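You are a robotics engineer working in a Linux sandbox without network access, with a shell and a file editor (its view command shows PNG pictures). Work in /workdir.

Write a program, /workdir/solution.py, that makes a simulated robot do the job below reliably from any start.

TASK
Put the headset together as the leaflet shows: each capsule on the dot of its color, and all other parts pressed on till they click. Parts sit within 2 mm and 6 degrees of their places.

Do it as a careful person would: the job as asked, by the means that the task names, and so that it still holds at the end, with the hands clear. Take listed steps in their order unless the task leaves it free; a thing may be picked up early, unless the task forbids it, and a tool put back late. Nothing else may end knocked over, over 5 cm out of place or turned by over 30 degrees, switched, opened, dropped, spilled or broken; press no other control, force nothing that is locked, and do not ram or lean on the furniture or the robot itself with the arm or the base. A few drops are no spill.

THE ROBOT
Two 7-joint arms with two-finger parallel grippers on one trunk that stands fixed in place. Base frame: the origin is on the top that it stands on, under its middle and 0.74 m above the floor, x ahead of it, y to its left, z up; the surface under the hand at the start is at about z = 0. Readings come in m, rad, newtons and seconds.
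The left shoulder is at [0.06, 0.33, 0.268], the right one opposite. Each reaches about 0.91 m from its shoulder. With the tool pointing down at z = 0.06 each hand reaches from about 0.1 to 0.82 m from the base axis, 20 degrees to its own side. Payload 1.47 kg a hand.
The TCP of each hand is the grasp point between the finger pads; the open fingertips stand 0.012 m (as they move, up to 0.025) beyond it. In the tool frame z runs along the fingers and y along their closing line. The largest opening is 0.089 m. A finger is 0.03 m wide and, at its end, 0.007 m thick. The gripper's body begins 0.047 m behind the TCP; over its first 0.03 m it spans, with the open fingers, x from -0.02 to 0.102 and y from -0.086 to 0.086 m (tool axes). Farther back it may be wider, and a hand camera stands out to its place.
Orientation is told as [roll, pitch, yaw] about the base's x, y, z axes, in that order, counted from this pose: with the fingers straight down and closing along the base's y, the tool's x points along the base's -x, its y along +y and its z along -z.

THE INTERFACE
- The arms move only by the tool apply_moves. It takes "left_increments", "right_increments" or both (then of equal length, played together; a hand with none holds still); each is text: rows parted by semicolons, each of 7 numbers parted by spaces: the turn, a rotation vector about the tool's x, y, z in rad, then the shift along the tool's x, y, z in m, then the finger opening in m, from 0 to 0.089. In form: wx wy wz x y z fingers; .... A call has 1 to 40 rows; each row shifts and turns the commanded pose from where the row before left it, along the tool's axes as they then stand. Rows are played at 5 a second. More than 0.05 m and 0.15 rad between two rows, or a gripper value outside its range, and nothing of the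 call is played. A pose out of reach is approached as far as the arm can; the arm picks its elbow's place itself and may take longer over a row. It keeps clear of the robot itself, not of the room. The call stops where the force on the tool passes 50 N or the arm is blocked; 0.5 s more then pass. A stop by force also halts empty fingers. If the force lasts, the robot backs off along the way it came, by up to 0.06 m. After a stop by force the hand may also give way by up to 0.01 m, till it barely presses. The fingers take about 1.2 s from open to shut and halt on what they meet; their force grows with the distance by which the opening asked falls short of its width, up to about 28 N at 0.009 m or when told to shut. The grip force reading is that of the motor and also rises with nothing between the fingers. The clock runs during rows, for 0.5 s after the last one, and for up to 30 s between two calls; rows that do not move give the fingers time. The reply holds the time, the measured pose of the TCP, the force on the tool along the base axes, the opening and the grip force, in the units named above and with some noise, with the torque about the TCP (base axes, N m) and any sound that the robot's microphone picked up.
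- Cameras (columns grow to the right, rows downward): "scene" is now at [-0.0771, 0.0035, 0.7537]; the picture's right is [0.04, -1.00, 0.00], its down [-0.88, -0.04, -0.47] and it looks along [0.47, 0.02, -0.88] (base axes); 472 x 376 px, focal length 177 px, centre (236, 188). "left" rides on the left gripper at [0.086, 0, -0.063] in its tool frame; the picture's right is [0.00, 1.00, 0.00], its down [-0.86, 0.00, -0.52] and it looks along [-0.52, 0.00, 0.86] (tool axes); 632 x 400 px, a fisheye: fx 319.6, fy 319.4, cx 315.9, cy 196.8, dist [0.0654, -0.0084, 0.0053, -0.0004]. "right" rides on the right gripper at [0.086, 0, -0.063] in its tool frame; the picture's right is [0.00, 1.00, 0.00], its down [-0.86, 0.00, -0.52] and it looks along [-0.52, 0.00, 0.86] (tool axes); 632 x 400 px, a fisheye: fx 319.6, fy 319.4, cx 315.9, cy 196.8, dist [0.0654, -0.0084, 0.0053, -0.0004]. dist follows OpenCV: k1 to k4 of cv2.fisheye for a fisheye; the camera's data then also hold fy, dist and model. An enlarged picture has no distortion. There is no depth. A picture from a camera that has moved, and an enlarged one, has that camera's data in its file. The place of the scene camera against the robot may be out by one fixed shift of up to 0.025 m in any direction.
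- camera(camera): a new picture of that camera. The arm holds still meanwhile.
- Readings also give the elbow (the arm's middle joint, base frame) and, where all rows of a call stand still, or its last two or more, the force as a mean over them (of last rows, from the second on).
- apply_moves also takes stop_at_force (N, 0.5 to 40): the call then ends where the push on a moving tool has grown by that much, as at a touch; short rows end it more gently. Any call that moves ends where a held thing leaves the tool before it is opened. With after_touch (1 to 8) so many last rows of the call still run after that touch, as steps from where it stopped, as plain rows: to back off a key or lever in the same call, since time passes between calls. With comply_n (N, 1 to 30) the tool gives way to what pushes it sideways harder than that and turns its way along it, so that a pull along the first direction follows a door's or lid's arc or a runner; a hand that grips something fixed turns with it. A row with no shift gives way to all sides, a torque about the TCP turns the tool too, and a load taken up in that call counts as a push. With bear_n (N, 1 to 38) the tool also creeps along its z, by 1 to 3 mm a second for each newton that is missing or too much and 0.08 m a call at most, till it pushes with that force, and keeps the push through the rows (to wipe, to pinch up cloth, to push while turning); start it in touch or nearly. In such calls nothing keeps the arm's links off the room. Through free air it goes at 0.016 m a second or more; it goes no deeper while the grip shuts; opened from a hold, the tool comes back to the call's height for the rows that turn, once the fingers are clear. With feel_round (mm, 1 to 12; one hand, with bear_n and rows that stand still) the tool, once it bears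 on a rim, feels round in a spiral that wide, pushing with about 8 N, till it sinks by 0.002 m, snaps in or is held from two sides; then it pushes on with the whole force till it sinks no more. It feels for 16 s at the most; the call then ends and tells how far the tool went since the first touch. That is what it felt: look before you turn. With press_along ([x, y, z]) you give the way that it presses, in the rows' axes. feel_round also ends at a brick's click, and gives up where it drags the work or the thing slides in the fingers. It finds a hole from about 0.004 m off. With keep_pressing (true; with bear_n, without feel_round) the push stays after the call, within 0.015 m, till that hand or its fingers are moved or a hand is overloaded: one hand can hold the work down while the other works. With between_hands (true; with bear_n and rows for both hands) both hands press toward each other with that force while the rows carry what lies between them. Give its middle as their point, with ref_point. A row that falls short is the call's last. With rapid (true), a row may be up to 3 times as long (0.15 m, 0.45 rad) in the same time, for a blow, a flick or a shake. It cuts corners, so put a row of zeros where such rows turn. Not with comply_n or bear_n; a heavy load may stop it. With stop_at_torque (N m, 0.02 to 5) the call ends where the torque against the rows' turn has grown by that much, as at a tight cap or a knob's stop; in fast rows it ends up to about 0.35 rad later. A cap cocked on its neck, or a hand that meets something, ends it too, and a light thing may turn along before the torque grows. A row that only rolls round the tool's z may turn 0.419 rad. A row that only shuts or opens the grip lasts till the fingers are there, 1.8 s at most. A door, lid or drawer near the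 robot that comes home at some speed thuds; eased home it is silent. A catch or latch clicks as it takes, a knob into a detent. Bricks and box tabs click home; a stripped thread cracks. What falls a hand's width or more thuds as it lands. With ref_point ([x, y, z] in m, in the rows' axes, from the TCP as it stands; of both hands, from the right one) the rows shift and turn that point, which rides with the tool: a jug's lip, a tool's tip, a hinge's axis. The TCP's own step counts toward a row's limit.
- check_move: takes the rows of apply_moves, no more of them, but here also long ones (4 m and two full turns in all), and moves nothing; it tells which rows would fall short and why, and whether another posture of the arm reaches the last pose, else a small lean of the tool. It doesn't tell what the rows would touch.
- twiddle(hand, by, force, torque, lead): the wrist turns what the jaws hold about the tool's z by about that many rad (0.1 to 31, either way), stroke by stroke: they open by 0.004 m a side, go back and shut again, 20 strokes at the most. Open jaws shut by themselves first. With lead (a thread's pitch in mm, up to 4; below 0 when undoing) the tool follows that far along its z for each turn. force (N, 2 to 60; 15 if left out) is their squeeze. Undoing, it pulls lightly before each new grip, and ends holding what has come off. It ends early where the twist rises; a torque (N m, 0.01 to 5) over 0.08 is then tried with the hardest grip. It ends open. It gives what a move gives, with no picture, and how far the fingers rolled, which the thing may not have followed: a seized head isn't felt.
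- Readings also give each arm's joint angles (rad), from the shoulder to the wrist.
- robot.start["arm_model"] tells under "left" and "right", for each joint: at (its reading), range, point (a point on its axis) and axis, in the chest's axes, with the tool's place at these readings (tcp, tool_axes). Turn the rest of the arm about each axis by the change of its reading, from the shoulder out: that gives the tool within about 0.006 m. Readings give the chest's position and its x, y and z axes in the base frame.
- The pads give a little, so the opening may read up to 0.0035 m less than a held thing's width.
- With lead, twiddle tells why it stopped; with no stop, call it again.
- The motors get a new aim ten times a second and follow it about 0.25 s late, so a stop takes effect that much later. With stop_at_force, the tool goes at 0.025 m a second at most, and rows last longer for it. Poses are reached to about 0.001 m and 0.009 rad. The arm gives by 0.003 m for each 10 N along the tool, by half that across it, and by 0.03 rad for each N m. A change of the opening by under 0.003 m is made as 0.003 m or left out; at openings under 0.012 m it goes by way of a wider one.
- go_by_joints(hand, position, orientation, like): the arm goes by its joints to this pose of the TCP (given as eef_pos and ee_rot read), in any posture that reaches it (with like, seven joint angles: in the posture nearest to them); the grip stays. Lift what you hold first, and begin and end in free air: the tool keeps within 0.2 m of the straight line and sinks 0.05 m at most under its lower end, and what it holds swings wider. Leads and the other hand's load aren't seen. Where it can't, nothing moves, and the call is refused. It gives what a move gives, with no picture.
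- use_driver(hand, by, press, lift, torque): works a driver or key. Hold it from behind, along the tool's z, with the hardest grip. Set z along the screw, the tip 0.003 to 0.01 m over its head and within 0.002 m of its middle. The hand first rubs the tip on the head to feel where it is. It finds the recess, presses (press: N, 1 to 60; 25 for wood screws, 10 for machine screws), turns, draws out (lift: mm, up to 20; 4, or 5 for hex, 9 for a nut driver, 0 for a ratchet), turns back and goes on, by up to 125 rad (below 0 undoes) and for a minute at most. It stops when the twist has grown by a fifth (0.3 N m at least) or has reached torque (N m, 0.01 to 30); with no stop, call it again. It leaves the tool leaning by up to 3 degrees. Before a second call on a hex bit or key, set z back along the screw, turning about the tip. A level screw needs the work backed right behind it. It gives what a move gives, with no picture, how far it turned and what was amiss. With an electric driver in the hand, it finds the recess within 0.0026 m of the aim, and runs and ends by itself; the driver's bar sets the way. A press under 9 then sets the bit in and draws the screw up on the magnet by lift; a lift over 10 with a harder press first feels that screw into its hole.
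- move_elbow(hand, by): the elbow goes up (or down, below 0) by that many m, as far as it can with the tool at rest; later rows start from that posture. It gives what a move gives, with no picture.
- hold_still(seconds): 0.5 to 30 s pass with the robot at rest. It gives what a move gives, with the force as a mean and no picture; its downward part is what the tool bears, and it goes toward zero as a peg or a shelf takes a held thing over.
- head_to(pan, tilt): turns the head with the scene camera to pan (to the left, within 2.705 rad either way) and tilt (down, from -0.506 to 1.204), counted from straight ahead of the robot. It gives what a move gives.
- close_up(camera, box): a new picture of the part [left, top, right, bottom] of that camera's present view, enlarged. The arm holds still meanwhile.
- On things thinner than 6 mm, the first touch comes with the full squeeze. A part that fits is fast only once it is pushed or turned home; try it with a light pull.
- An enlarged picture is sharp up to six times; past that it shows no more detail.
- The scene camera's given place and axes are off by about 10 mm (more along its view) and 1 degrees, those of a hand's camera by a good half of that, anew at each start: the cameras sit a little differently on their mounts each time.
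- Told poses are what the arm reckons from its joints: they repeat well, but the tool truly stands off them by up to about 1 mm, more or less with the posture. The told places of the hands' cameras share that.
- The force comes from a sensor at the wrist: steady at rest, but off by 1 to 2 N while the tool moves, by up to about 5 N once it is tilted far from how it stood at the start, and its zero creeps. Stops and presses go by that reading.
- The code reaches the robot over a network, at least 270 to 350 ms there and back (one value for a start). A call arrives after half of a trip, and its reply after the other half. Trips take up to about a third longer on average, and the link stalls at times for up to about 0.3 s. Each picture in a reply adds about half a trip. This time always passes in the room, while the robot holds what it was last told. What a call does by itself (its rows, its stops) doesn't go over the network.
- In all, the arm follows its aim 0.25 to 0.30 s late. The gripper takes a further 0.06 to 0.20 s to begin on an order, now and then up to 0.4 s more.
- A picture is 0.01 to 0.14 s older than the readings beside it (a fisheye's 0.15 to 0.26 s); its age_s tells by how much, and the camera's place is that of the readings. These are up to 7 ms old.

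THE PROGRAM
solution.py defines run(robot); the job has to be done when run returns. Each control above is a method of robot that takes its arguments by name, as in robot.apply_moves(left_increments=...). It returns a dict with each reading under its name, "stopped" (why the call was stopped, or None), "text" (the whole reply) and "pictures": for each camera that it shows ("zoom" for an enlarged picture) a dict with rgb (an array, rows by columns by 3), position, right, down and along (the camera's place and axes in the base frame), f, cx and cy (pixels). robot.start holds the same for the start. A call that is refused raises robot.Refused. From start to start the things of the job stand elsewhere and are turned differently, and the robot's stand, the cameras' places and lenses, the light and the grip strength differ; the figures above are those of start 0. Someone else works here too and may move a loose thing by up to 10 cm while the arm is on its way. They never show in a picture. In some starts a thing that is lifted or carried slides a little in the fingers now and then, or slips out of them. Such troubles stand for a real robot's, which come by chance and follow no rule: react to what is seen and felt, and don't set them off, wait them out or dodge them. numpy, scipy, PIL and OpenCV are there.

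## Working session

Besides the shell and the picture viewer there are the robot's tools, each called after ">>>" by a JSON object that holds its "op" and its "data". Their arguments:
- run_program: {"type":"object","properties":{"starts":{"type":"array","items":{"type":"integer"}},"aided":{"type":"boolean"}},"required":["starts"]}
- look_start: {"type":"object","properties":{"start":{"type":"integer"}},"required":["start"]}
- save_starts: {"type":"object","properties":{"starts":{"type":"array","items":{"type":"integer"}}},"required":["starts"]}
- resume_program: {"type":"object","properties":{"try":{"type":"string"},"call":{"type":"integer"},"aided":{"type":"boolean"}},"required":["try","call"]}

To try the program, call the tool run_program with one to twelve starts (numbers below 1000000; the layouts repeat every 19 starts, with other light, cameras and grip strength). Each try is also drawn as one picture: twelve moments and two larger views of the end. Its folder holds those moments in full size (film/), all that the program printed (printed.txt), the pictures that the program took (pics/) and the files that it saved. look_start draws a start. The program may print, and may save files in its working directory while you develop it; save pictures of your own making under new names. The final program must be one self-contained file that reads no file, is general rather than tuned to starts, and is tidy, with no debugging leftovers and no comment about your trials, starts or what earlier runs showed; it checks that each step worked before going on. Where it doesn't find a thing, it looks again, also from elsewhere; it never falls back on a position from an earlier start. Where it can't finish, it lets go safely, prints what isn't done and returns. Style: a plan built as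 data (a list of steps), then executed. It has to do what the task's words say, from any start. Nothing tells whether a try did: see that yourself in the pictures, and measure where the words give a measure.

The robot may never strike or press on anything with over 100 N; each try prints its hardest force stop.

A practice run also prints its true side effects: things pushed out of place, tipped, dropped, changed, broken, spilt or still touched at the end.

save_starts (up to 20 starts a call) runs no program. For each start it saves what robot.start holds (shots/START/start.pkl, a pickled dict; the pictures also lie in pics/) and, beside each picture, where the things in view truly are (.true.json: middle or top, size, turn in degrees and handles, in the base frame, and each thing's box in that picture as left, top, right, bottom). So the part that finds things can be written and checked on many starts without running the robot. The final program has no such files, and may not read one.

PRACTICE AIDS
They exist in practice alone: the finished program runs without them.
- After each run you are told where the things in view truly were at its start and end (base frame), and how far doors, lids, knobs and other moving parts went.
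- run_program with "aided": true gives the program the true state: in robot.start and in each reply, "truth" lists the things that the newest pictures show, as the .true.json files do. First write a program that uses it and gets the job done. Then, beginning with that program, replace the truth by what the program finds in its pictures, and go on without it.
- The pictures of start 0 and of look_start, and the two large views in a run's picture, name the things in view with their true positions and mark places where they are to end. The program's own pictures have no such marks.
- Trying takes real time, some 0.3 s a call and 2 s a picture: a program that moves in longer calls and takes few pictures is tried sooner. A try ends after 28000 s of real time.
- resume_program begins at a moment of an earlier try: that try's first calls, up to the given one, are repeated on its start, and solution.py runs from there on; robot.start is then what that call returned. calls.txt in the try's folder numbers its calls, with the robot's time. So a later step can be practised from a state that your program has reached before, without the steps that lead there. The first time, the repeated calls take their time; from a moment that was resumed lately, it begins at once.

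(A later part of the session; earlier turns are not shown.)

>>> {"op": "run_program", "data": {"starts": [39,75,60,42,44,45,46,49,51,58,67,69]}}

```text
start 39: the program ran to its end; ended at 1364 s after 729 calls; force stops 0; side effects: none; picture: runs/040_start39/film.png
truly, at the start (base frame, m): headset frame middle [0.277, 0.321, 0.009], turned -36.0 degrees; blue speaker capsule middle [0.139, 0.021, 0.009], turned -130.0 degrees; red speaker capsule middle [0.542, 0.321, 0.009], turned 3.0 degrees; speaker grille middle [0.486, 0.367, 0.008], turned 60.0 degrees; ear cushion middle [0.345, 0.619, 0.008], turned 86.0 degrees; speaker grille middle [0.403, 0.089, 0.008], turned 59.0 degrees; ear cushion middle [0.267, -0.056, 0.008], turned -79.0 degrees; microphone boom middle [0.584, 0.413, 0.012], turned -40.0 degrees; headset leaflet middle [0.513, -0.059, 0.133], turned -138.0 degrees
truly, at the end (base frame, m): headset frame middle [0.333, 0.254, 0.009], turned -5.0 degrees; red speaker capsule middle [0.386, 0.185, 0.014], turned -62.0 degrees; speaker grille middle [0.386, 0.185, 0.018], turned -7.0 degrees; ear cushion middle [0.386, 0.185, 0.027], turned 20.0 degrees; speaker grille middle [0.286, 0.194, 0.018], turned 39.0 degrees; ear cushion middle [0.286, 0.194, 0.027], turned -64.0 degrees; microphone boom middle [0.273, 0.13, 0.015], turned -5.0 degrees; foam windscreen middle [0.296, 0.092, 0.025], turned -66.0 degrees; headset leaflet middle [0.513, -0.059, 0.133], turned -138.0 degrees
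[c167] setback at grille onto the red dot: the grille has slid in the fingers
[c231] setback at cushion onto the blue dot: the grip on the cushion is not right
[c249] setback at cushion onto the blue dot: the cushion has left the fingers
[c301] setback at cushion onto the blue dot: the cushion has slid in the fingers
[c371] setback at cushion onto the blue dot: the cushion has slid in the fingers
[c420] setback at cushion onto the blue dot: the cushion has slid in the fingers
[c469] setback at cushion onto the blue dot: the cushion has slid in the fingers
[c517] setback at cushion onto the blue dot: the cushion has slid in the fingers
[c729] end: 1364 s, 94 pictures, real 1973 s, cpu 237

start 75: the program ran to its end; ended at 3166 s after 1555 calls; force stops 0; side effects: none; picture: runs/040_start75/film.png
truly, at the start (base frame, m): headset frame middle [0.234, -0.341, 0.009], turned -180.0 degrees; blue speaker capsule middle [0.227, -0.187, 0.009], turned 58.0 degrees; red speaker capsule middle [0.196, 0.109, 0.009], turned 177.0 degrees; speaker grille middle [0.379, 0.078, 0.008], turned 104.0 degrees; ear cushion middle [0.525, 0.128, 0.008], turned -10.0 degrees; speaker grille middle [0.275, -0.044, 0.008], turned -6.0 degrees; ear cushion middle [0.377, -0.308, 0.008], turned 58.0 degrees; microphone boom middle [0.073, 0.141, 0.012], turned -74.0 degrees; foam windscreen middle [0.347, -0.477, 0.012], turned -3.0 degrees; headset leaflet middle [0.586, -0.178, 0.133], turned -90.0 degrees
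truly, at the end (base frame, m): headset frame middle [0.431, -0.072, 0.009], turned -160.0 degrees; blue speaker capsule middle [0.448, 0.002, 0.014], turned 110.0 degrees; red speaker capsule middle [0.354, -0.033, 0.014], turned 155.0 degrees; speaker grille middle [0.448, 0.002, 0.018], turned 109.0 degrees; ear cushion middle [0.448, 0.002, 0.027], turned -82.0 degrees; speaker grille middle [0.354, -0.032, 0.018], turned -16.0 degrees; ear cushion middle [0.354, -0.032, 0.027], turned 108.0 degrees; microphone boom middle [0.433, 0.065, 0.015], turned -160.0 degrees; foam windscreen middle [0.396, 0.091, 0.026], turned 99.0 degrees; headset leaflet middle [0.599, -0.18, 0.133], turned -93.0 degrees
[c28] setback at lay out frame: the frame is not where it was
[c204] setback at cushion onto the blue dot: the cushion has slid in the fingers
[c296] setback at boom onto the peg: no hand gets there
[c307] setback at boom onto the peg: the boom has left the fingers
[c609] setback at foam onto the pin: the foam has slid in the fingers
[c613] setback at foam onto the pin: something lies where the foam was to go
[c618] setback at foam onto the pin: something lies where the foam was to go
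[c670] setback at foam onto the pin: something lies where the foam was to go
[c675] setback at foam onto the pin: something lies where the foam was to go
[c681] setback at foam onto the pin: something lies where the foam was to go
[c686] setback at foam onto the pin: something lies where the foam was to go
[c691] setback at foam onto the pin: something lies where the foam was to go
[c696] setback at foam onto the pin: something lies where the foam was to go
[c848] setback at foam onto the pin: the foam does not stand upright yet
[c993] setback at foam onto the pin: the foam does not stand upright yet
[c1039] setback at foam onto the pin: the foam has left the fingers
[c1148] setback at foam onto the pin: not found: frame
[c1280] setback at foam onto the pin: something lies where the foam was to go
[c1285] setback at foam onto the pin: something lies where the foam was to go
[c1290] setback at foam onto the pin: something lies where the foam was to go
[c1295] setback at foam onto the pin: something lies where the foam was to go
[c1464] setback at foam onto the pin: the foam does not stand upright yet
[c1543] setback at foam onto the pin: something lies where the foam was to go
[c1550] setback at foam onto the pin: something lies where the foam was to go
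[c1550] not done: foam onto the pin; withdraw
[c1555] end: 3165 s, 181 pictures, real 4578 s, cpu 953

start 60: the program ran to its end; ended at 817 s after 413 calls; force stops 0; side effects: none; picture: runs/040_start60/film.png
truly, at the start (base frame, m): headset frame middle [0.394, -0.029, 0.009], turned 177.0 degrees; blue speaker capsule middle [0.243, -0.061, 0.009], turned -1.0 degrees; red speaker capsule middle [0.219, 0.272, 0.009], turned 56.0 degrees; speaker grille middle [0.418, 0.154, 0.008], turned 132.0 degrees; ear cushion middle [0.126, -0.008, 0.008], turned 176.0 degrees; speaker grille middle [0.258, -0.118, 0.008], turned -92.0 degrees; ear cushion middle [0.389, -0.417, 0.008], turned 177.0 degrees; microphone boom middle [0.351, 0.258, 0.012], turned -7.0 degrees; foam windscreen middle [0.306, -0.26, 0.012], turned -50.0 degrees; headset leaflet middle [0.651, 0.045, 0.133], turned -94.0 degrees
truly, at the end (base frame, m): headset frame middle [0.404, -0.034, 0.009], turned 177.0 degrees; blue speaker capsule middle [0.448, 0.028, 0.014], turned 25.0 degrees; red speaker capsule middle [0.348, 0.033, 0.014], turned 22.0 degrees; speaker grille middle [0.448, 0.028, 0.018], turned 114.0 degrees; ear cushion middle [0.448, 0.028, 0.027], turned -141.0 degrees; speaker grille middle [0.349, 0.033, 0.018], turned -66.0 degrees; ear cushion middle [0.349, 0.033, 0.027], turned -109.0 degrees; microphone boom middle [0.459, 0.091, 0.015], turned 178.0 degrees; foam windscreen middle [0.434, 0.129, 0.025], turned -16.0 degrees; headset leaflet middle [0.651, 0.045, 0.133], turned -94.0 degrees
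[c197] setback at cushion onto the blue dot: the cushion has slid in the fingers
[c413] end: 816 s, 57 pictures, real 1279 s, cpu 164

start 42: the program ran to its end; ended at 741 s after 423 calls; force stops 0; side effects: none; picture: runs/040_start42/film.png
truly, at the start (base frame, m): headset frame middle [0.312, -0.055, 0.009], turned -111.0 degrees; blue speaker capsule middle [0.15, -0.015, 0.009], turned 159.0 degrees; red speaker capsule middle [0.162, 0.098, 0.009], turned -12.0 degrees; speaker grille middle [0.172, 0.246, 0.008], turned -122.0 degrees; ear cushion middle [0.28, 0.222, 0.008], turned 121.0 degrees; speaker grille middle [0.272, -0.292, 0.008], turned 119.0 degrees; ear cushion middle [0.111, -0.231, 0.008], turned -60.0 degrees; microphone boom middle [0.189, 0.399, 0.012], turned 94.0 degrees; foam windscreen middle [0.061, -0.062, 0.012], turned 153.0 degrees; headset leaflet middle [0.552, 0.015, 0.133], turned -89.0 degrees
truly, at the end (base frame, m): headset frame middle [0.319, -0.06, 0.009], turned -111.0 degrees; blue speaker capsule middle [0.274, 0.001, 0.014], turned 179.0 degrees; red speaker capsule middle [0.238, -0.092, 0.014], turned -49.0 degrees; speaker grille middle [0.274, 0.001, 0.018], turned -120.0 degrees; ear cushion middle [0.274, 0.001, 0.027], turned 85.0 degrees; speaker grille middle [0.238, -0.092, 0.018], turned 114.0 degrees; ear cushion middle [0.238, -0.092, 0.027], turned -66.0 degrees; microphone boom middle [0.217, 0.032, 0.015], turned -111.0 degrees; foam windscreen middle [0.173, 0.02, 0.025], turned -99.0 degrees; headset leaflet middle [0.552, 0.015, 0.133], turned -89.0 degrees
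[c36] setback at blue capsule onto the blue dot: the blue capsule is not where it was
[c423] end: 740 s, 52 pictures, real 1146 s, cpu 113

start 44: the program ran to its end; ended at 2264 s after 1098 calls; force stops 0; side effects: none; picture: runs/040_start44/film.png
truly, at the start (base frame, m): headset frame middle [0.42, 0.169, 0.009], turned -97.0 degrees; blue speaker capsule middle [0.253, -0.053, 0.009], turned -53.0 degrees; red speaker capsule middle [0.237, 0.002, 0.009], turned 96.0 degrees; speaker grille middle [0.519, 0.416, 0.008], turned -55.0 degrees; ear cushion middle [0.461, 0.317, 0.008], turned 158.0 degrees; speaker grille middle [0.398, -0.069, 0.008], turned -54.0 degrees; ear cushion middle [0.43, -0.296, 0.008], turned 151.0 degrees; microphone boom middle [0.211, 0.239, 0.012], turned 37.0 degrees; foam windscreen middle [0.206, -0.12, 0.012], turned 127.0 degrees; headset leaflet middle [0.653, 0.059, 0.133], turned -88.0 degrees
truly, at the end (base frame, m): headset frame middle [0.355, 0.189, 0.009], turned -26.0 degrees; blue speaker capsule middle [0.29, 0.149, 0.014], turned 57.0 degrees; red speaker capsule middle [0.38, 0.106, 0.014], turned -171.0 degrees; speaker grille middle [0.29, 0.149, 0.018], turned -21.0 degrees; ear cushion middle [0.29, 0.149, 0.027], turned -152.0 degrees; speaker grille middle [0.38, 0.105, 0.018], turned 24.0 degrees; ear cushion middle [0.38, 0.105, 0.027], turned -85.0 degrees; microphone boom middle [0.255, 0.095, 0.015], turned -26.0 degrees; foam windscreen middle [0.262, 0.05, 0.026], turned -148.0 degrees; headset leaflet middle [0.653, 0.059, 0.133], turned -88.0 degrees
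[c327] setback at foam onto the pin: the foam has slid in the fingers
[c333] setback at foam onto the pin: something lies where the foam was to go
[c336] setback at foam onto the pin: the foam has left the fingers
[c509] setback at foam onto the pin: the foam does not stand upright yet
[c641] setback at foam onto the pin: the foam does not stand upright yet
[c670] setback at foam onto the pin: the foam has left the fingers
[c715] setback at foam onto the pin: the foam has left the fingers
[c818] setback at foam onto the pin: the foam does not stand upright yet
[c848] setback at foam onto the pin: something lies where the foam was to go
[c1012] setback at foam onto the pin: the right hand does not reach down there
[c1048] setback at foam onto the pin: something lies where the foam was to go
[c1053] setback at foam onto the pin: something lies where the foam was to go
[c1058] setback at foam onto the pin: something lies where the foam was to go
[c1063] setback at foam onto the pin: something lies where the foam was to go
[c1068] setback at foam onto the pin: something lies where the foam was to go
[c1073] setback at foam onto the pin: something lies where the foam was to go
[c1078] setback at foam onto the pin: something lies where the foam was to go
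[c1083] setback at foam onto the pin: something lies where the foam was to go
[c1088] setback at foam onto the pin: something lies where the foam was to go
[c1093] setback at foam onto the pin: something lies where the foam was to go
[c1093] not done: foam onto the pin; withdraw
[c1098] end: 2264 s, 145 pictures, real 3188 s, cpu 628

start 45: the program ran to its end; ended at 661 s after 368 calls; force stops 0; side effects: none; picture: runs/040_start45/film.png
truly, at the start (base frame, m): headset frame middle [0.372, -0.001, 0.009], turned -166.0 degrees; blue speaker capsule middle [0.182, 0.049, 0.009], turned -129.0 degrees; red speaker capsule middle [0.366, 0.23, 0.009], turned 49.0 degrees; speaker grille middle [0.209, -0.02, 0.008], turned -176.0 degrees; ear cushion middle [0.146, 0.13, 0.008], turned 35.0 degrees; speaker grille middle [0.427, -0.317, 0.008], turned -2.0 degrees; ear cushion middle [0.317, -0.223, 0.008], turned -80.0 degrees; microphone boom middle [0.267, 0.337, 0.012], turned -36.0 degrees; foam windscreen middle [0.388, -0.17, 0.012], turned 106.0 degrees; headset leaflet middle [0.664, -0.013, 0.133], turned -90.0 degrees
truly, at the end (base frame, m): headset frame middle [0.375, -0.003, 0.009], turned -168.0 degrees; blue speaker capsule middle [0.402, 0.068, 0.014], turned -117.0 degrees; red speaker capsule middle [0.304, 0.047, 0.014], turned 16.0 degrees; speaker grille middle [0.402, 0.068, 0.018], turned -149.0 degrees; ear cushion middle [0.402, 0.068, 0.027], turned 15.0 degrees; speaker grille middle [0.304, 0.047, 0.018], turned 70.0 degrees; ear cushion middle [0.304, 0.047, 0.027], turned -48.0 degrees; microphone boom middle [0.396, 0.132, 0.015], turned -168.0 degrees; foam windscreen middle [0.363,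 0.163, 0.025], turned 135.0 degrees
[c190] setback at cushion onto the blue dot: the cushion is not where it was
[c368] end: 661 s, 48 pictures, real 1043 s, cpu 110

start 46: the program ran to its end; ended at 789 s after 427 calls; force stops 0; side effects: none; picture: runs/040_start46/film.png
truly, at the start (base frame, m): headset frame middle [0.265, 0.044, 0.009], turned -75.0 degrees; blue speaker capsule middle [0.195, -0.246, 0.009], turned 93.0 degrees; red speaker capsule middle [0.312, 0.307, 0.009], turned 100.0 degrees; speaker grille middle [0.236, 0.211, 0.008], turned 5.0 degrees; ear cushion middle [0.028, 0.213, 0.008], turned 150.0 degrees; speaker grille middle [0.177, -0.11, 0.008], turned 155.0 degrees; ear cushion middle [0.313, -0.249, 0.008], turned -12.0 degrees; microphone boom middle [0.357, 0.403, 0.012], turned 35.0 degrees; foam windscreen middle [0.363, -0.328, 0.012], turned -39.0 degrees; headset leaflet middle [0.541, 0.016, 0.133], turned -94.0 degrees
truly, at the end (base frame, m): headset frame middle [0.27, 0.035, 0.009], turned -75.0 degrees; blue speaker capsule middle [0.198, 0.059, 0.014], turned 93.0 degrees; red speaker capsule middle [0.223, -0.038, 0.014], turned 85.0 degrees; speaker grille middle [0.198, 0.059, 0.018], turned -10.0 degrees; ear cushion middle [0.198, 0.059, 0.027], turned 150.0 degrees; speaker grille middle [0.223, -0.038, 0.018], turned -176.0 degrees; ear cushion middle [0.223, -0.038, 0.027], turned -14.0 degrees; microphone boom middle [0.134, 0.05, 0.015], turned -75.0 degrees; foam windscreen middle [0.105, 0.016, 0.025], turned 2.0 degrees
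[c290] setback at cushion onto the red dot: the grip on the cushion is not right
[c427] end: 788 s, 54 pictures, real 1191 s, cpu 114

start 49: the program ran to its end; ended at 601 s after 326 calls; force stops 0; side effects: none; picture: runs/040_start49/film.png
truly, at the start (base frame, m): headset frame middle [0.395, 0.13, 0.009], turned 10.0 degrees; blue speaker capsule middle [0.213, -0.015, 0.009], turned -90.0 degrees; red speaker capsule middle [0.22, 0.141, 0.009], turned 34.0 degrees; speaker grille middle [0.231, 0.08, 0.008], turned 84.0 degrees; ear cushion middle [0.481, 0.365, 0.008], turned -76.0 degrees; speaker grille middle [0.324, -0.1, 0.008], turned -15.0 degrees; ear cushion middle [0.437, -0.153, 0.008], turned 164.0 degrees; microphone boom middle [0.196, 0.303, 0.012], turned -23.0 degrees; foam windscreen middle [0.462, -0.036, 0.012], turned 21.0 degrees; headset leaflet middle [0.639, 0.153, 0.133], turned -92.0 degrees
truly, at the end (base frame, m): headset frame middle [0.404, 0.133, 0.009], turned 10.0 degrees; blue speaker capsule middle [0.373, 0.063, 0.014], turned -111.0 degrees; red speaker capsule middle [0.472, 0.08, 0.014], turned 13.0 degrees; speaker grille middle [0.374, 0.063, 0.018], turned 65.0 degrees; ear cushion middle [0.472, 0.08, 0.027], turned -156.0 degrees; speaker grille middle [0.472, 0.08, 0.018], turned -6.0 degrees; ear cushion middle [0.374, 0.063, 0.027], turned -155.0 degrees; microphone boom middle [0.376, -0.002, 0.015], turned 8.0 degrees; foam windscreen middle [0.407, -0.035, 0.025], turned 21.0 degrees; headset leaflet middle [0.639, 0.153, 0.133], turned -92.0 degrees
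[c144] setback at cushion onto the blue dot: the cushion is not where it was
[c326] end: 601 s, 44 pictures, real 941 s, cpu 107

start 51: the program ran to its end; ended at 551 s after 315 calls; force stops 0; side effects: none; picture: runs/040_start51/film.png
truly, at the start (base frame, m): headset frame middle [0.381, -0.042, 0.009], turned -97.0 degrees; blue speaker capsule middle [0.441, -0.341, 0.009], turned 85.0 degrees; red speaker capsule middle [0.208, 0.022, 0.009], turned -32.0 degrees; speaker grille middle [0.38, -0.191, 0.008], turned -116.0 degrees; ear cushion middle [0.408, 0.205, 0.008], turned 57.0 degrees; speaker grille middle [0.323, -0.354, 0.008], turned 126.0 degrees; ear cushion middle [0.183, -0.055, 0.008], turned -95.0 degrees; microphone boom middle [0.146, 0.194, 0.012], turned 76.0 degrees; foam windscreen middle [0.471, -0.218, 0.012], turned -136.0 degrees; headset leaflet middle [0.64, -0.185, 0.133], turned -89.0 degrees
truly, at the end (base frame, m): headset frame middle [0.385, -0.041, 0.009], turned -98.0 degrees; blue speaker capsule middle [0.327, 0.009, 0.014], turned 107.0 degrees; red speaker capsule middle [0.314, -0.09, 0.014], turned -70.0 degrees; speaker grille middle [0.328, 0.009, 0.018], turned -79.0 degrees; ear cushion middle [0.314, -0.09, 0.027], turned 20.0 degrees; speaker grille middle [0.314, -0.09, 0.018], turned 178.0 degrees; ear cushion middle [0.328, 0.009, 0.027], turned -98.0 degrees; microphone boom middle [0.265, 0.026, 0.015], turned -98.0 degrees; foam windscreen middle [0.225, 0.005, 0.025], turned -136.0 degrees
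[c315] end: 551 s, 40 pictures, real 864 s, cpu 59

start 58: the program ran to its end; ended at 694 s after 378 calls; force stops 1, the hardest at 50 N; side effects: none; picture: runs/040_start58/film.png
truly, at the start (base frame, m): headset frame middle [0.277, 0.321, 0.009], turned -36.0 degrees; blue speaker capsule middle [0.139, 0.021, 0.009], turned -130.0 degrees; red speaker capsule middle [0.542, 0.321, 0.009], turned 3.0 degrees; speaker grille middle [0.486, 0.367, 0.008], turned 60.0 degrees; ear cushion middle [0.345, 0.619, 0.008], turned 86.0 degrees; speaker grille middle [0.403, 0.089, 0.008], turned 59.0 degrees; ear cushion middle [0.267, -0.056, 0.008], turned -79.0 degrees; microphone boom middle [0.584, 0.413, 0.012], turned -40.0 degrees; foam windscreen middle [0.038, 0.229, 0.012], turned -171.0 degrees; headset leaflet middle [0.512, -0.054, 0.133], turned -138.0 degrees
truly, at the end (base frame, m): headset frame middle [0.334, 0.259, 0.009], turned -6.0 degrees; red speaker capsule middle [0.386, 0.189, 0.014], turned -62.0 degrees; speaker grille middle [0.385, 0.189, 0.018], turned -6.0 degrees; ear cushion middle [0.385, 0.189, 0.027], turned 21.0 degrees; speaker grille middle [0.286, 0.199, 0.018], turned 84.0 degrees; ear cushion middle [0.286, 0.199, 0.027], turned -87.0 degrees; microphone boom middle [0.271, 0.136, 0.015], turned -6.0 degrees; foam windscreen middle [0.293, 0.097, 0.025], turned -142.0 degrees; headset leaflet middle [0.512, -0.054, 0.133], turned -138.0 degrees
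[c378] end: 694 s, 44 pictures, real 1086 s, cpu 86

start 67: the program ran to its end; ended at 744 s after 416 calls; force stops 0; side effects: none; picture: runs/040_start67/film.png
truly, at the start (base frame, m): headset frame middle [0.236, -0.052, 0.009], turned -166.0 degrees; blue speaker capsule middle [-0.009, -0.25, 0.009], turned -30.0 degrees; red speaker capsule middle [0.31, 0.122, 0.009], turned 125.0 degrees; speaker grille middle [0.212, 0.155, 0.008], turned 62.0 degrees; ear cushion middle [0.353, 0.285, 0.008], turned -152.0 degrees; speaker grille middle [0.41, -0.417, 0.008], turned -101.0 degrees; ear cushion middle [0.343, -0.247, 0.008], turned 43.0 degrees; microphone boom middle [0.03, 0.186, 0.012], turned 63.0 degrees; foam windscreen middle [0.145, -0.229, 0.012], turned 173.0 degrees; headset leaflet middle [0.543, -0.036, 0.133], turned -87.0 degrees
truly, at the end (base frame, m): headset frame middle [0.238, -0.041, 0.009], turned -166.0 degrees; red speaker capsule middle [0.166, 0.007, 0.014], turned 138.0 degrees; speaker grille middle [0.263, 0.031, 0.018], turned 46.0 degrees; ear cushion middle [0.263, 0.031, 0.027], turned 164.0 degrees; speaker grille middle [0.166, 0.007, 0.018], turned -13.0 degrees; ear cushion middle [0.166, 0.007, 0.027], turned 87.0 degrees; microphone boom middle [0.255, 0.096, 0.015], turned -166.0 degrees; foam windscreen middle [0.221, 0.125, 0.025], turned 162.0 degrees; headset leaflet middle [0.543, -0.036, 0.133], turned -87.0 degrees
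[c416] end: 744 s, 55 pictures, real 1124 s, cpu 106

start 69: the program ran to its end; ended at 4248 s after 1879 calls; force stops 0; side effects: none; picture: runs/040_start69/film.png
truly, at the start (base frame, m): headset frame middle [0.444, 0.52, 0.009], turned -20.0 degrees; blue speaker capsule middle [0.225, 0.145, 0.009], turned 177.0 degrees; red speaker capsule middle [0.267, 0.334, 0.009], turned -56.0 degrees; speaker grille middle [0.245, 0.264, 0.008], turned 93.0 degrees; ear cushion middle [0.638, 0.272, 0.008], turned -30.0 degrees; speaker grille middle [0.483, 0.224, 0.008], turned -23.0 degrees; ear cushion middle [0.321, 0.225, 0.008], turned 126.0 degrees; microphone boom middle [0.559, 0.339, 0.012], turned 50.0 degrees; foam windscreen middle [0.134, 0.014, 0.012], turned 127.0 degrees; headset leaflet middle [0.5, -0.071, 0.133], turned -125.0 degrees
truly, at the end (base frame, m): headset frame middle [0.218, -0.176, 0.009], turned -67.0 degrees; blue speaker capsule middle [0.143, -0.162, 0.014], turned -119.0 degrees; red speaker capsule middle [0.182, -0.255, 0.014], turned -80.0 degrees; speaker grille middle [0.143, -0.163, 0.018], turned 98.0 degrees; ear cushion middle [0.181, -0.255, 0.027], turned -67.0 degrees; speaker grille middle [0.181, -0.255, 0.018], turned -45.0 degrees; ear cushion middle [0.143, -0.163, 0.027], turned 113.0 degrees; microphone boom middle [0.08, -0.18, 0.015], turned -67.0 degrees; foam windscreen middle [0.056, -0.218, 0.025], turned 77.0 degrees; headset leaflet middle [0.528, -0.096, 0.133], turned -116.0 degrees
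[c40] setback at blue capsule onto the blue dot: the grip on the blue capsule is not right
[c46] setback at blue capsule onto the blue dot: the blue capsule is not where it was
[c173] setback at blue capsule onto the blue dot: the blue capsule has left the fingers
[c210] setback at blue capsule onto the blue dot: the right hand did not get through
[c458] setback at boom onto the peg: the boom has slid in the fingers
[c491] setback at boom onto the peg: the frame is not where it was
[c581] setback at foam onto the pin: the foam has left the fingers
[c650] setback at foam onto the pin: the foam has left the fingers
[c741] setback at foam onto the pin: the foam is not where it was
[c889] setback at foam onto the pin: something lies where the foam was to go
[c892] setback at foam onto the pin: the foam has left the fingers
[c1014] setback at foam onto the pin: the foam does not stand upright yet
[c1130] setback at foam onto the pin: something lies where the foam was to go
[c1135] setback at foam onto the pin: something lies where the foam was to go
[c1140] setback at foam onto the pin: something lies where the foam was to go
[c1145] setback at foam onto the pin: something lies where the foam was to go
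[c1150] setback at foam onto the pin: something lies where the foam was to go
[c1251] setback at foam onto the pin: the foam does not stand upright yet
[c1347] setback at foam onto the pin: the foam does not stand upright yet
[c1496] setback at foam onto the pin: the foam does not stand upright yet
[c1542] setback at foam onto the pin: the foam has left the fingers
[c1590] setback at foam onto the pin: something lies where the foam was to go
[c1595] setback at foam onto the pin: something lies where the foam was to go
[c1599] setback at foam onto the pin: the foam has left the fingers
[c1768] setback at foam onto the pin: the foam has left the fingers
[c1877] setback at foam onto the pin: no hand gets there
[c1877] not done: foam onto the pin; withdraw
[c1879] end: 4248 s, 274 pictures, real 6188 s, cpu 1660
```

```bash
cd /workdir; cp -r src /tmp/src_040; grep -n "place foam" runs/040_start44/log.txt | head; awk '/place foam/{f=1} f' runs/040_start44/log.txt | grep -v guess | head -120
```

```text
249:[543s c308]  place foam onto the pin
[543s c308]  place foam onto the pin
[550s c312]   approach left cost 0.3 [263.4 206.8  41.7] y2.79 twist 0.2 reach 239
[550s c313]    picture 40 left [235.1 217.2  86.5] y2.79 t0.01 open 16.7
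[550s c313]     load q0.72/69 shift [ 0.5 -0.  -0. ] tilt 0.00
[550s c313]     fit frame r12/250 q0.74/241 [362.2 164.9   0. ] y-1.67 moved 1.6
[550s c313]     fit frame r1/16.5 q0.69/203 [362.3 164.9   0. ] y-1.67 moved 0.0
[555s c315]    sink 5 N -> False at 0.4 [266.3 206.   63.1] clicks 4 F[ 0.5  0.5 -0.2]
[557s c316]    lined up [-0.4 -0.2  0.5]
[561s c318]     ! 10 (left hand): the force on the tool changed by as much as was asked | heard snap
[561s c318]    sink 4 N -> True at 6.6 [265.6 206.3  49.1] clicks 5 F[0.2 0.7 1. ]
[563s c319]     ! 3 (left hand): the force on the tool changed by as much as was asked | heard None
[563s c319]    sink 4 N -> True at 6.6 [265.7 206.2  49.1] clicks 5 F[0.3 0.5 0.8]
[563s c320]    picture 41 left [265.7 206.2  49.1] y2.79 open 20.1
[563s c320]    height 35.7 (by hand 20.2)
[565s c321]    fingers 16 -> 17.0 5.8 N
[572s c326]   approach left cost 0.2 [265.  206.6  41.7] y2.79 twist 0.2 reach 241
[572s c327]    picture 42 left [236.  216.9  86.8] y2.78 open 16.4
[572s c327]     load q0.37/70 shift [1.7 0.  0. ] tilt 0.00
[572s c327] setback at foam onto the pin: the foam has slid in the fingers
[572s c327]  put down foam near [236.1 216.9  57.9] y2.78
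[578s c332]   approach left cost 3.9 [236.1 176.8  28.9] y-2.97 twist 0.9 reach 235
[582s c333]     ! 12 (left hand): the force on the tool changed by as much as was asked | heard None
[582s c333]    sink 4 N -> True at 22.3 [236.9 176.   50.2] clicks 5 F[0.6 0.4 0.9]
[582s c333] setback at foam onto the pin: something lies where the foam was to go
[584s c334]  put down foam near [236.5 177.1  61.8] y-2.98
[586s c336]     ! 3 (left hand): the held thing left the tool | heard None
[586s c336] setback at foam onto the pin: the foam has left the fingers
[592s c341]    picture 43 left [267.  156.7 300.5] y-3.04 t0.20 open 88.7
[592s c341]     found foam q0.79/94 [228. 175.   0.] y-0.03
[592s c341]   missing: []
[592s c341]  examine foam [228. 175.   0.] y-0.03
[612s c344]   approach left cost -0.8 [236.9 141.9  56.9] y1.83 t0.26 twist -0.5 reach 321
[613s c346]    picture 44 left [237.4 141.7 101.9] y1.83 t0.26 open 88.7
[620s c349]   approach left cost -0.1 [257.7 192.2  56.9] y-2.62 t0.26 twist 1.1 reach 278
[620s c351]    picture 45 left [257.9 192.5 101.1] y-2.62 t0.26 open 88.7
[636s c356]    picture 46 left [267.  156.5 300. ] y-2.24 t0.20 open 88.7
[636s c356]     lost frame
[636s c356]     found foam q0.83/94 [229. 174.   0.] y0.01
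[636s c356]   missing: ['frame']
[658s c359]    picture 47 left [267.  156.  300.4] y-2.24 t0.54 open 88.7
[658s c359]     found frame q0.64/648 [336.6 187.9   0. ] y-1.15
[658s c359]   missing: []
[658s c359]  examine foam [229. 174.   0.] y0.01
[671s c362]   approach left cost -0.8 [253.3 149.7  56.9] y2.36 t0.26 twist -0.0 reach 334
[672s c364]    picture 48 left [252.8 149.  101.1] y2.36 t0.26 open 88.7
[678s c367]   approach left cost -0.3 [258.8 191.2  56.9] y-2.62 t0.26 twist 1.1 reach 279
[679s c369]    picture 49 left [258.9 191.4 101.8] y-2.62 t0.26 open 88.7
[679s c369]     examined foam q0.83/196 [230.6 175.1  13. ] y0.00 t0.04
[679s c369]  pick foam [230.6 175.1  13. ] y0.00 t0.04
[699s c372]   approach left cost 0.9 [233.1 170.9  41.3] y2.10 t0.26 twist -0.3 reach 302
[701s c374]    picture 50 left [232.5 170.9  87. ] y2.09 t0.26 open 35.3
[701s c374]     free fit foam r4 q0.85/98 [230.3 176.3  11.8] y0.00 t0.02 low 11.6 moved 1.9
[709s c376]    sink 5 N -> False at -1.1 [232.6 172.9  39.1] clicks 5 F[0.4 0.3 0.3]
[711s c377]    fingers 16 -> 16.7 2.3 N
[712s c378]    fingers 16 -> 16.7 2.1 N
[712s c379]    picture 51 left [232.6 172.6  39.6] y2.09 t0.27 open 16.7
[712s c379]     free fit foam r4 q0.92/68 [233.2 171.7  13.7] y-0.00 t0.14 low 12.4 moved 4.1
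[715s c380]     !  | heard pop
[715s c380]  put down foam near [230.3 176.3  11.8] y0.00 t0.02
[718s c383]   approach left cost 2.4 [191.6 174.   29.6] y2.10 t0.41 twist -0.2 reach 310
[722s c384]     ! 16 (left hand): the force on the tool changed by as much as was asked | heard None
[722s c384]    sink 4 N -> True at 11.9 [192.  172.6  40.5] clicks 5 F[0.6 0.5 1.3]
[726s c386]  examine foam [190.3 176.3   0. ] y0.00
[731s c390]   approach left cost -0.9 [207.5 146.5  56.9] y2.09 t0.26 twist -0.2 reach 304
[733s c392]    picture 52 left [207.7 146.6 101.6] y2.09 t0.26 open 88.7
[766s c411]   approach right cost -0.2 [220.1 193.4  56.9] y-2.62 t0.26 twist -0.8 reach 600
[768s c413]    picture 53 right [220.4 193.9 102.4] y-2.62 t0.26 open 88.7
[784s c418]    picture 54 right [314.  112.4 300.3] y-2.89 t0.20 open 88.7
[784s c418]     lost frame
[784s c418]     found frame q0.63/648 [293.8 185.7  -0. ] y-1.19
[784s c418]     found foam q0.83/98 [183.4 179.    4.2] y0.00 t0.03
[784s c418]   missing: []
[784s c418]  examine foam [183.4 179.    4.2] y0.00 t0.03
[807s c421]   approach right cost -0.2 [216.6 188.2  61.1] y-2.88 t0.26 twist -1.0 reach 581
[808s c423]    picture 55 right [216.1 188.5 106.6] y-2.88 t0.26 open 88.7
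[834s c437]   approach left cost -0.8 [183.4 145.   61.1] y1.57 t0.26 twist -0.6 reach 283
[835s c439]    picture 56 left [184.2 144.8 105.7] y1.57 t0.26 open 88.7
[835s c439]     examined foam q0.75/196 [190.  178.2  14.3] y-0.01 t0.07
[835s c439]  pick foam [190.  178.2  14.3] y-0.01 t0.07
[851s c442]   approach left cost 1.0 [189.3 173.3  42.7] y1.56 t0.26 twist -0.7 reach 260
[853s c444]    picture 57 left [189.2 172.9  87.7] y1.56 t0.27 open 34.7
[853s c444]     free fit foam r4 q0.86/98 [189.9 178.9  12.9] y-0.01 t0.01 low 12.8 moved 1.7
[860s c446]    sink 5 N -> False at -1.2 [190.2 174.3  40.1] clicks 5 F[0.4 0.2 0.1]
[862s c447]    fingers 16 -> 16.7 1.9 N
[863s c448]    fingers 16 -> 16.7 2.4 N
[863s c449]    picture 58 left [190.2 174.2  40.2] y1.56 t0.26 open 16.7
[863s c449]     free fit foam r4 q0.87/69 [190.1 176.2  14.5] y-0.01 t0.08 low 13.7 moved 2.3
[866s c450]  put down foam near [189.9 178.9  12.9] y-0.01 t0.01
[870s c453]   approach left cost 3.0 [230.  134.8  29.2] y1.56 t0.34 twist -0.7 reach 331
[874s c454]     ! 16 (left hand): the force on the tool changed by as much as was asked | heard None
[874s c454]    sink 4 N -> True at 12.9 [230.  134.5  41.1] clicks 5 F[ 0.2 -0.2  1.4]
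[877s c456]  examine foam [229.9 138.9   0. ] y-0.01
[884s c460]   approach left cost -0.9 [263.  130.   56.9] y2.88 t0.26 twist 0.5 reach 347
[886s c462]    picture 59 left [262.7 129.1 102.1] y2.88 t0.26 open 88.7
[891s c465]   approach left cost -0.2 [229.9 104.5  56.9] y1.57 t0.26 twist -0.6 reach 340
[892s c467]    picture 60 left [229.5 104.4 102.5] y1.58 t0.26 open 88.7
[910s c472]    picture 61 left [195.9  95.8 300.6] y1.30 t0.20 open 88.7
[910s c472]     lost frame
[910s c472]     found frame q0.62/661 [335.2 152.6  -0. ] y-1.14
[910s c472]     found foam q0.89/98 [233.3 143.7   0. ] y0.01
[910s c472]   missing: []
[910s c472]  examine foam [233.3 143.7   0. ] y0.01
[933s c475]   approach left cost -0.8 [233.3 109.3  56.9] y1.57 t0.26 twist -0.7 reach 338
[934s c477]    picture 62 left [232.3 110.  101.8] y1.57 t0.26 open 88.7
[940s c480]   approach left cost -0.7 [267.6 143.7  56.9] y3.14 t0.26 twist 0.7 reach 334
[941s c482]    picture 63 left [267.8 143.7 102.6] y3.14 t0.26 open 88.7
[941s c482]     examined foam q0.80/196 [230.6 140.3  14.4] y0.00 t0.03
[941s c482]  pick foam [230.6 140.3  14.4] y0.00 t0.03
[978s c495]   approach right cost 0.0 [230.6 139.9  43.3] y-1.83 twist 0.1 reach 500
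[980s c497]    picture 64 right [231.3 139.   88.1] y-1.83 open 34.7
[980s c497]     free fit foam r4 q0.79/98 [229.3 137.   10.8] y-0.00 t0.02 low 10.5 moved 4.6
[987s c499]    sink 5 N -> False at 0.4 [229.5 138.1  40.1] clicks 1 F[ 0.2  0.1 -0.2]
[989s c500]    fingers 16 -> 16.7 2.5 N
[990s c501]    fingers 16 -> 16.7 2.1 N
[990s c502]    picture 65 right [229.8 138.   40.2] y-1.83 open 16.7
[990s c502]     free fit foam r4 q0.82/71 [229.6 138.2  11.4] y-0.00 t0.13 low 10.1 moved 0.8
[993s c503]  put down foam near [229.3 137.   10.8] y-0.00 t0.02
[997s c506]   approach right cost 2.1 [230.4 100.5  28.6] y-1.83 t0.12 twist 0.1 reach 496
[1001s c507]    sink 4 N -> True at 10.7 [230.  101.5  38.3] clicks 1 F[0.4 0.2 1. ]
[1005s c509] setback at foam onto the pin: the foam does not stand upright yet
```

```bash
cd /workdir; awk '/place foam/{f=1} f' runs/040_start75/log.txt | grep -v guess | head -42 | cut -c1-170; echo ......; awk '/place foam/{f=1} f' runs/040_start69/log.txt | grep -v guess | head -100 | cut -c1-170
```

```text
[914s c591]  place foam onto the pin
[923s c595]   approach right cost 0.3 [219.3 140.1  42.6] y-1.53 twist 0.4 reach 498
[923s c596]    picture 53 right [221.5 109.1  87.7] y-1.54 open 16.7
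[923s c596]     load q0.66/71 shift [ 0.8 -0.1 -0. ] tilt 0.00
[923s c596]     fit frame r12/250 q0.62/544 [246.2  38.4   0. ] y-2.59 moved 1.4
[923s c596]     fit frame r1/16.5 q0.63/203 [246.2  38.4   0. ] y-2.59 moved 0.0
[928s c598]    sink 5 N -> False at 0.5 [219.6 142.6  64.1] clicks 4 F[ 0.   0.4 -0.5]
[930s c599]    lined up [0.2 0.2 0.1]
[934s c601]     ! 10 (right hand): the force on the tool changed by as much as was asked | heard snap
[934s c601]    sink 4 N -> True at 5.2 [220.3 143.   48.6] clicks 5 F[-0.5  0.2  0.9]
[936s c602]    sink 4 N -> True at 5.3 [220.3 142.7  48.7] clicks 5 F[-0.2  0.2  1. ]
[936s c603]    picture 54 right [220.3 142.7  48.7] y-1.54 open 20.0
[936s c603]    height 24.4 (by hand 18.9)
[938s c604]    fingers 16 -> 17.3 3.8 N
[944s c608]   approach right cost 0.3 [220.2 141.3  42.6] y-1.54 twist 0.4 reach 499
[944s c609]    picture 55 right [221.9 112.   88.1] y-1.54 open 17.3
[944s c609]     load q0.14/71 shift [-0.8  0.4 -0. ] tilt 0.00
[944s c609] setback at foam onto the pin: the foam has slid in the fingers
[944s c609]  put down foam near [222.  111.7  58.3] y-1.54
[948s c612]   approach right cost 3.6 [181.9 112.1  29.8] y-1.54 twist 0.3 reach 460
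[952s c613]    sink 4 N -> True at 21.2 [180.8 113.3  50. ] clicks 5 F[0.  0.3 0.5]
[952s c613] setback at foam onto the pin: something lies where the foam was to go
[954s c614]  put down foam near [181.1 112.   60.5] y-1.54
[959s c617]   approach right cost 5.0 [221.2  72.3  29.8] y-2.33 twist -0.4 reach 436
[962s c618]    sink 4 N -> True at 23.2 [221.5  73.   52. ] clicks 5 F[ 0.1  0.4 -0.4]
[962s c618] setback at foam onto the pin: something lies where the foam was to go
[964s c619]  put down foam near [221.   71.9  60.5] y-2.33
[968s c622]   approach right cost 6.6 [301.1  -7.8  29.8] y-2.32 twist -0.1 reach 404
[973s c623]    sink 4 N -> True at 5.1 [300.6  -7.   33.9] clicks 5 F[0.  0.3 0.1]
[977s c625]  examine foam [301.   -8.1   0. ] y-2.33
[982s c629]   approach right cost -0.9 [330.7   9.1  56.9] y-2.62 t0.26 twist -0.4 reach 499
[984s c631]    picture 56 right [331.    8.8 102.2] y-2.62 t0.26 open 88.4
[1001s c638]   approach left cost -1.0 [318.1 -37.9  56.9] y2.09 t0.26 twist -0.1 reach 519
[1003s c640]    picture 57 left [317.9 -37.8 102.6] y2.10 t0.26 open 88.4
[1014s c645]    picture 58 left [ 315.  -112.   300.6] y2.09 t0.21 open 88.4
[1014s c645]     lost frame
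[1014s c645]     found frame q0.60/694 [216.1   7.4  -0. ] y-2.56
[1014s c645]     found foam q0.90/98 [181.5 119.3   0. ] y-1.45
[1014s c645]   missing: []
[1014s c645]  examine foam [181.5 119.3   0. ] y-1.45
[1031s c648]   approach left cost -0.3 [214.7 110.4  56.9] y2.88 t0.26 twist 0.7 reach 325
[1032s c650]    picture 59 left [214.4 110.9 102. ] y2.88 t0.26 open 88.4
......
[1116s c563]  place foam onto the pin
[1116s c563]    no path right [ 315.3 -170.1  330.7] y-2.61 t0.01 -> [ -90.  -589.8  330. ] y1.05
[1116s c563]    no path right [ 315.3 -170.1  330.7] y-2.61 t0.01 -> [-140.  -676.4  330. ] y1.05
[1128s c571]   approach left cost 1.3 [361.2 393.   42.2] y2.94 twist -0.4 reach 308
[1128s c572]    picture 78 left [332.3 397.8  86.6] y2.94 open 16.8
[1128s c572]     load q0.65/71 shift [ 0.8 -0.  -0. ] tilt 0.00
[1128s c572]     fit frame r12/250 q0.61/356 [436.6 470.5  -0. ] y-0.46 moved 2.4
[1128s c572]     fit frame r1/16.5 q0.58/206 [436.6 470.5  -0. ] y-0.46 moved 0.1
[1133s c574]    sink 5 N -> False at -0.0 [363.7 394.5  63.2] clicks 5 F[-0.5 -0.6 -0.8]
[1134s c575]    lined up [-0.2  0.   0.5]
[1138s c577]     ! 10 (left hand): the force on the tool changed by as much as was asked | heard snap
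[1138s c577]    sink 4 N -> True at 7.1 [363.9 394.2  50.1] clicks 6 F[-0.6 -1.1  0.5]
[1140s c578]     ! 3 (left hand): the force on the tool changed by as much as was asked | heard None
[1140s c578]    sink 4 N -> True at 6.7 [364.  394.3  49.7] clicks 6 F[-0.3 -0.4 -0.1]
[1140s c579]    picture 79 left [364.  394.3  49.7] y2.94 open 19.6
[1140s c579]    height 22.8 (by hand 20.3)
[1142s c580]    fingers 16 -> 17.5 4.6 N
[1143s c581]     ! 5 (left hand): the held thing left the tool | heard None
[1143s c581] setback at foam onto the pin: the foam has left the fingers
[1149s c586]    picture 80 left [426.6 463.4 300.1] y-2.79 t0.20 open 88.8
[1149s c586]     kept frame q0.60/640 [433.9 468.4  -0. ] y-0.45
[1149s c586]     found foam q0.82/98 [356.1 387.6   0. ] y-2.49
[1149s c586]   missing: []
[1149s c586]  examine foam [356.1 387.6   0. ] y-2.49
[1163s c589]   approach left cost -0.6 [390.4 387.6  56.9] y3.14 t0.26 twist -0.2 reach 404
[1164s c591]    picture 81 left [390.3 387.2 101.4] y-3.14 t0.26 open 88.8
[1170s c594]   approach left cost 0.1 [364.9 354.4  56.9] y1.83 t0.26 twist -1.4 reach 326
[1171s c596]    picture 82 left [364.7 354.  101.8] y1.83 t0.26 open 88.8
[1171s c596]     examined foam q0.82/196 [360.  392.6  12.7] y0.00 t0.03
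[1171s c596]  pick foam [360.  392.6  12.7] y0.00 t0.03
[1180s c599]   approach left cost 0.7 [363.3 389.1  41.1] y2.36 t0.26 twist -1.0 reach 353
[1182s c601]    picture 83 left [363.  388.7  86. ] y2.35 t0.26 open 34.8
[1182s c601]     free fit foam r4 q0.89/98 [359.2 393.   12.5] y-0.00 t0.05 low 12.1 moved 0.6
[1188s c603]    sink 5 N -> False at 0.9 [363.2 389.6  41.8] clicks 6 F[-0.3 -0.8 -0.7]
[1190s c604]    fingers 16 -> 16.8 2.8 N
[1191s c605]    fingers 16 -> 16.8 2.8 N
[1191s c606]    picture 84 left [363.  389.5  41.5] y2.36 t0.26 open 16.8
[1191s c606]     free fit foam r4 q0.90/70 [362.7 389.7  14.2] y-0.00 t0.13 low 12.9 moved 3.0
[1194s c607]  put down foam near [359.2 393.   12.5] y-0.00 t0.05
[1197s c610]   approach left cost 3.0 [402.7 350.9  29.6] y2.62 t0.39 twist -0.6 reach 433
[1201s c611]     ! 16 (left hand): the force on the tool changed by as much as was asked | heard None
[1201s c611]    sink 4 N -> True at 12.5 [402.2 350.8  41.1] clicks 6 F[-0.2 -0.3  0.6]
[1205s c613]  examine foam [399.2 353.    0. ] y0.26
[1209s c617]   approach left cost -1.0 [433.6 353.   56.9] y3.14 t0.26 twist -0.1 reach 444
[1211s c619]    picture 85 left [433.8 352.3 101.5] y3.14 t0.26 open 88.8
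[1217s c622]   approach left cost -0.4 [408.1 319.8  56.9] y1.83 t0.26 twist -1.3 reach 374
[1218s c624]    picture 86 left [407.9 319.8 102. ] y1.83 t0.26 open 88.8
[1228s c629]    picture 87 left [449.4 328.8 300.4] y2.34 t0.20 open 88.8
[1228s c629]     lost frame
[1228s c629]     found frame q0.59/684 [452.7 443.2  -0. ] y-0.25
[1228s c629]     found foam q0.74/98 [392.5 356.8   0. ] y2.81
[1228s c629]   missing: []
[1228s c629]  examine foam [392.5 356.8   0. ] y2.81
[1246s c632]   approach left cost -0.7 [425.7 347.9  56.9] y2.88 t0.26 twist -0.3 reach 433
[1247s c634]    picture 88 left [424.4 346.7 102.1] y2.88 t0.26 open 88.8
[1252s c637]   approach left cost 0.0 [392.5 322.4  56.9] y1.57 t0.26 twist -1.5 reach 341
[1253s c639]    picture 89 left [392.9 322.5 101.5] y1.58 t0.26 open 88.8
[1253s c639]     examined foam q0.82/196 [396.3 354.5  13.2] y-1.39 t0.04
[1253s c639]  pick foam [396.3 354.5  13.2] y-1.39 t0.04
[1268s c642]   approach left cost 0.3 [396.8 354.3  42.2] y2.54 twist -0.7 reach 338
[1270s c644]    picture 90 left [396.7 354.5  87.6] y2.54 open 34.8
[1270s c644]     free fit foam r4 q0.87/98 [395.7 355.5  11.9] y-1.39 t0.02 low 11.7 moved 1.9
[1277s c646]    sink 5 N -> False at -0.2 [396.1 355.3  40.7] clicks 6 F[ 0.1 -0.5 -0.1]
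[1278s c647]    fingers 16 -> 16.8 2.2 N
[1280s c648]    fingers 16 -> 16.8 2.3 N
[1280s c649]    picture 91 left [396.1 355.1  40.7] y2.54 open 16.8
[1280s c649]     free fit foam r4 q0.85/71 [398.9 353.1  12.8] y-1.39 t0.34 low 9.6 moved 0.3
[1282s c650]     ! 6 (left hand): the held thing left the tool | heard None
[1282s c650] setback at foam onto the pin: the foam has left the fingers
[1288s c655]    picture 92 left [449.9 329.9 300.7] y3.14 t0.20 open 88.4
[1288s c655]     kept frame q0.61/663 [454.1 441.   -0. ] y-0.26
[1288s c655]     found foam q0.83/98 [392.1 353.1   0. ] y2.73
[1288s c655]   missing: []
[1288s c655]  examine foam [392.1 353.1   0. ] y2.73
[1301s c658]   approach left cost -0.9 [421.8 370.3  56.9] y-2.62 t0.26 twist 0.4 reach 429
[1302s c660]    picture 93 left [420.7 370.4 101.7] y-2.61 t0.26 open 88.4
[1310s c663]   approach left cost -0.4 [392.1 318.8  56.9] y1.57 t0.26 twist -1.5 reach 342
[1311s c665]    picture 94 left [392.3 318.6 102.1] y1.57 t0.26 open 88.4
[1311s c665]     examined foam q0.84/196 [396.4 353.5  12.9] y-1.39 t0.07
[1311s c665]  pick foam [396.4 353.5  12.9] y-1.39 t0.07
[1321s c668]   approach left cost 0.7 [396.3 352.7  41.9] y1.75 twist -1.5 reach 337
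[1323s c670]    picture 95 left [395.8 352.8  87. ] y1.76 open 34.8
[1323s c670]     free fit foam r4 q0.87/98 [395.9 353.7  12.7] y-1.39 t0.06 low 12.1 moved 0.4
[1331s c672]    sink 5 N -> False at -0.1 [395.8 353.4  41.5] clicks 6 F[-0.5 -0.4 -0.1]
[1333s c673]    fingers 16 -> 17.2 2.8 N
[1334s c674]    fingers 16 -> 16.8 2.5 N
[1334s c675]    picture 96 left [396.1 353.5  41.4] y1.75 open 16.8
[1334s c675]     free fit foam r4 q0.88/70 [396.7 350.8  12.6] y-1.39 t0.24 low 10.3 moved 0.6
[1337s c676]  put down foam near [395.9 353.7  12.7] y-1.39 t0.06
[1342s c679]   approach left cost 3.0 [359.4 311.1  28.7] y2.54 t0.24 twist -0.5 reach 356
[1346s c680]     ! 16 (left hand): the force on the tool changed by as much as was asked | heard None
[1346s c680]    sink 4 N -> True at 12.6 [360.4 311.6  40.3] clicks 6 F[-0.2 -0.1  0.7]
[1349s c682]  examine foam [355.9 313.7   0. ] y-0.60
[1354s c686]   approach left cost -0.8 [385.7 296.5  56.9] y2.62 t0.26 twist -0.4 reach 392
[1356s c688]    picture 97 left [385.  296.1 101.8] y2.62 t0.26 open 88.8
[1361s c691]   approach left cost 0.1 [347.1 280.5  56.9] y1.31 t0.26 twist -1.7 reach 293
[1362s c693]    picture 98 left [347.6 280.3 101.8] y1.31 t0.26 open 88.8
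[1372s c698]    picture 99 left [313.8 238.4 299.9] y1.20 t0.20 open 88.8
[1372s c698]     lost frame
[1372s c698]     found frame q0.66/731 [362.6 419.7  -0. ] y0.24
```

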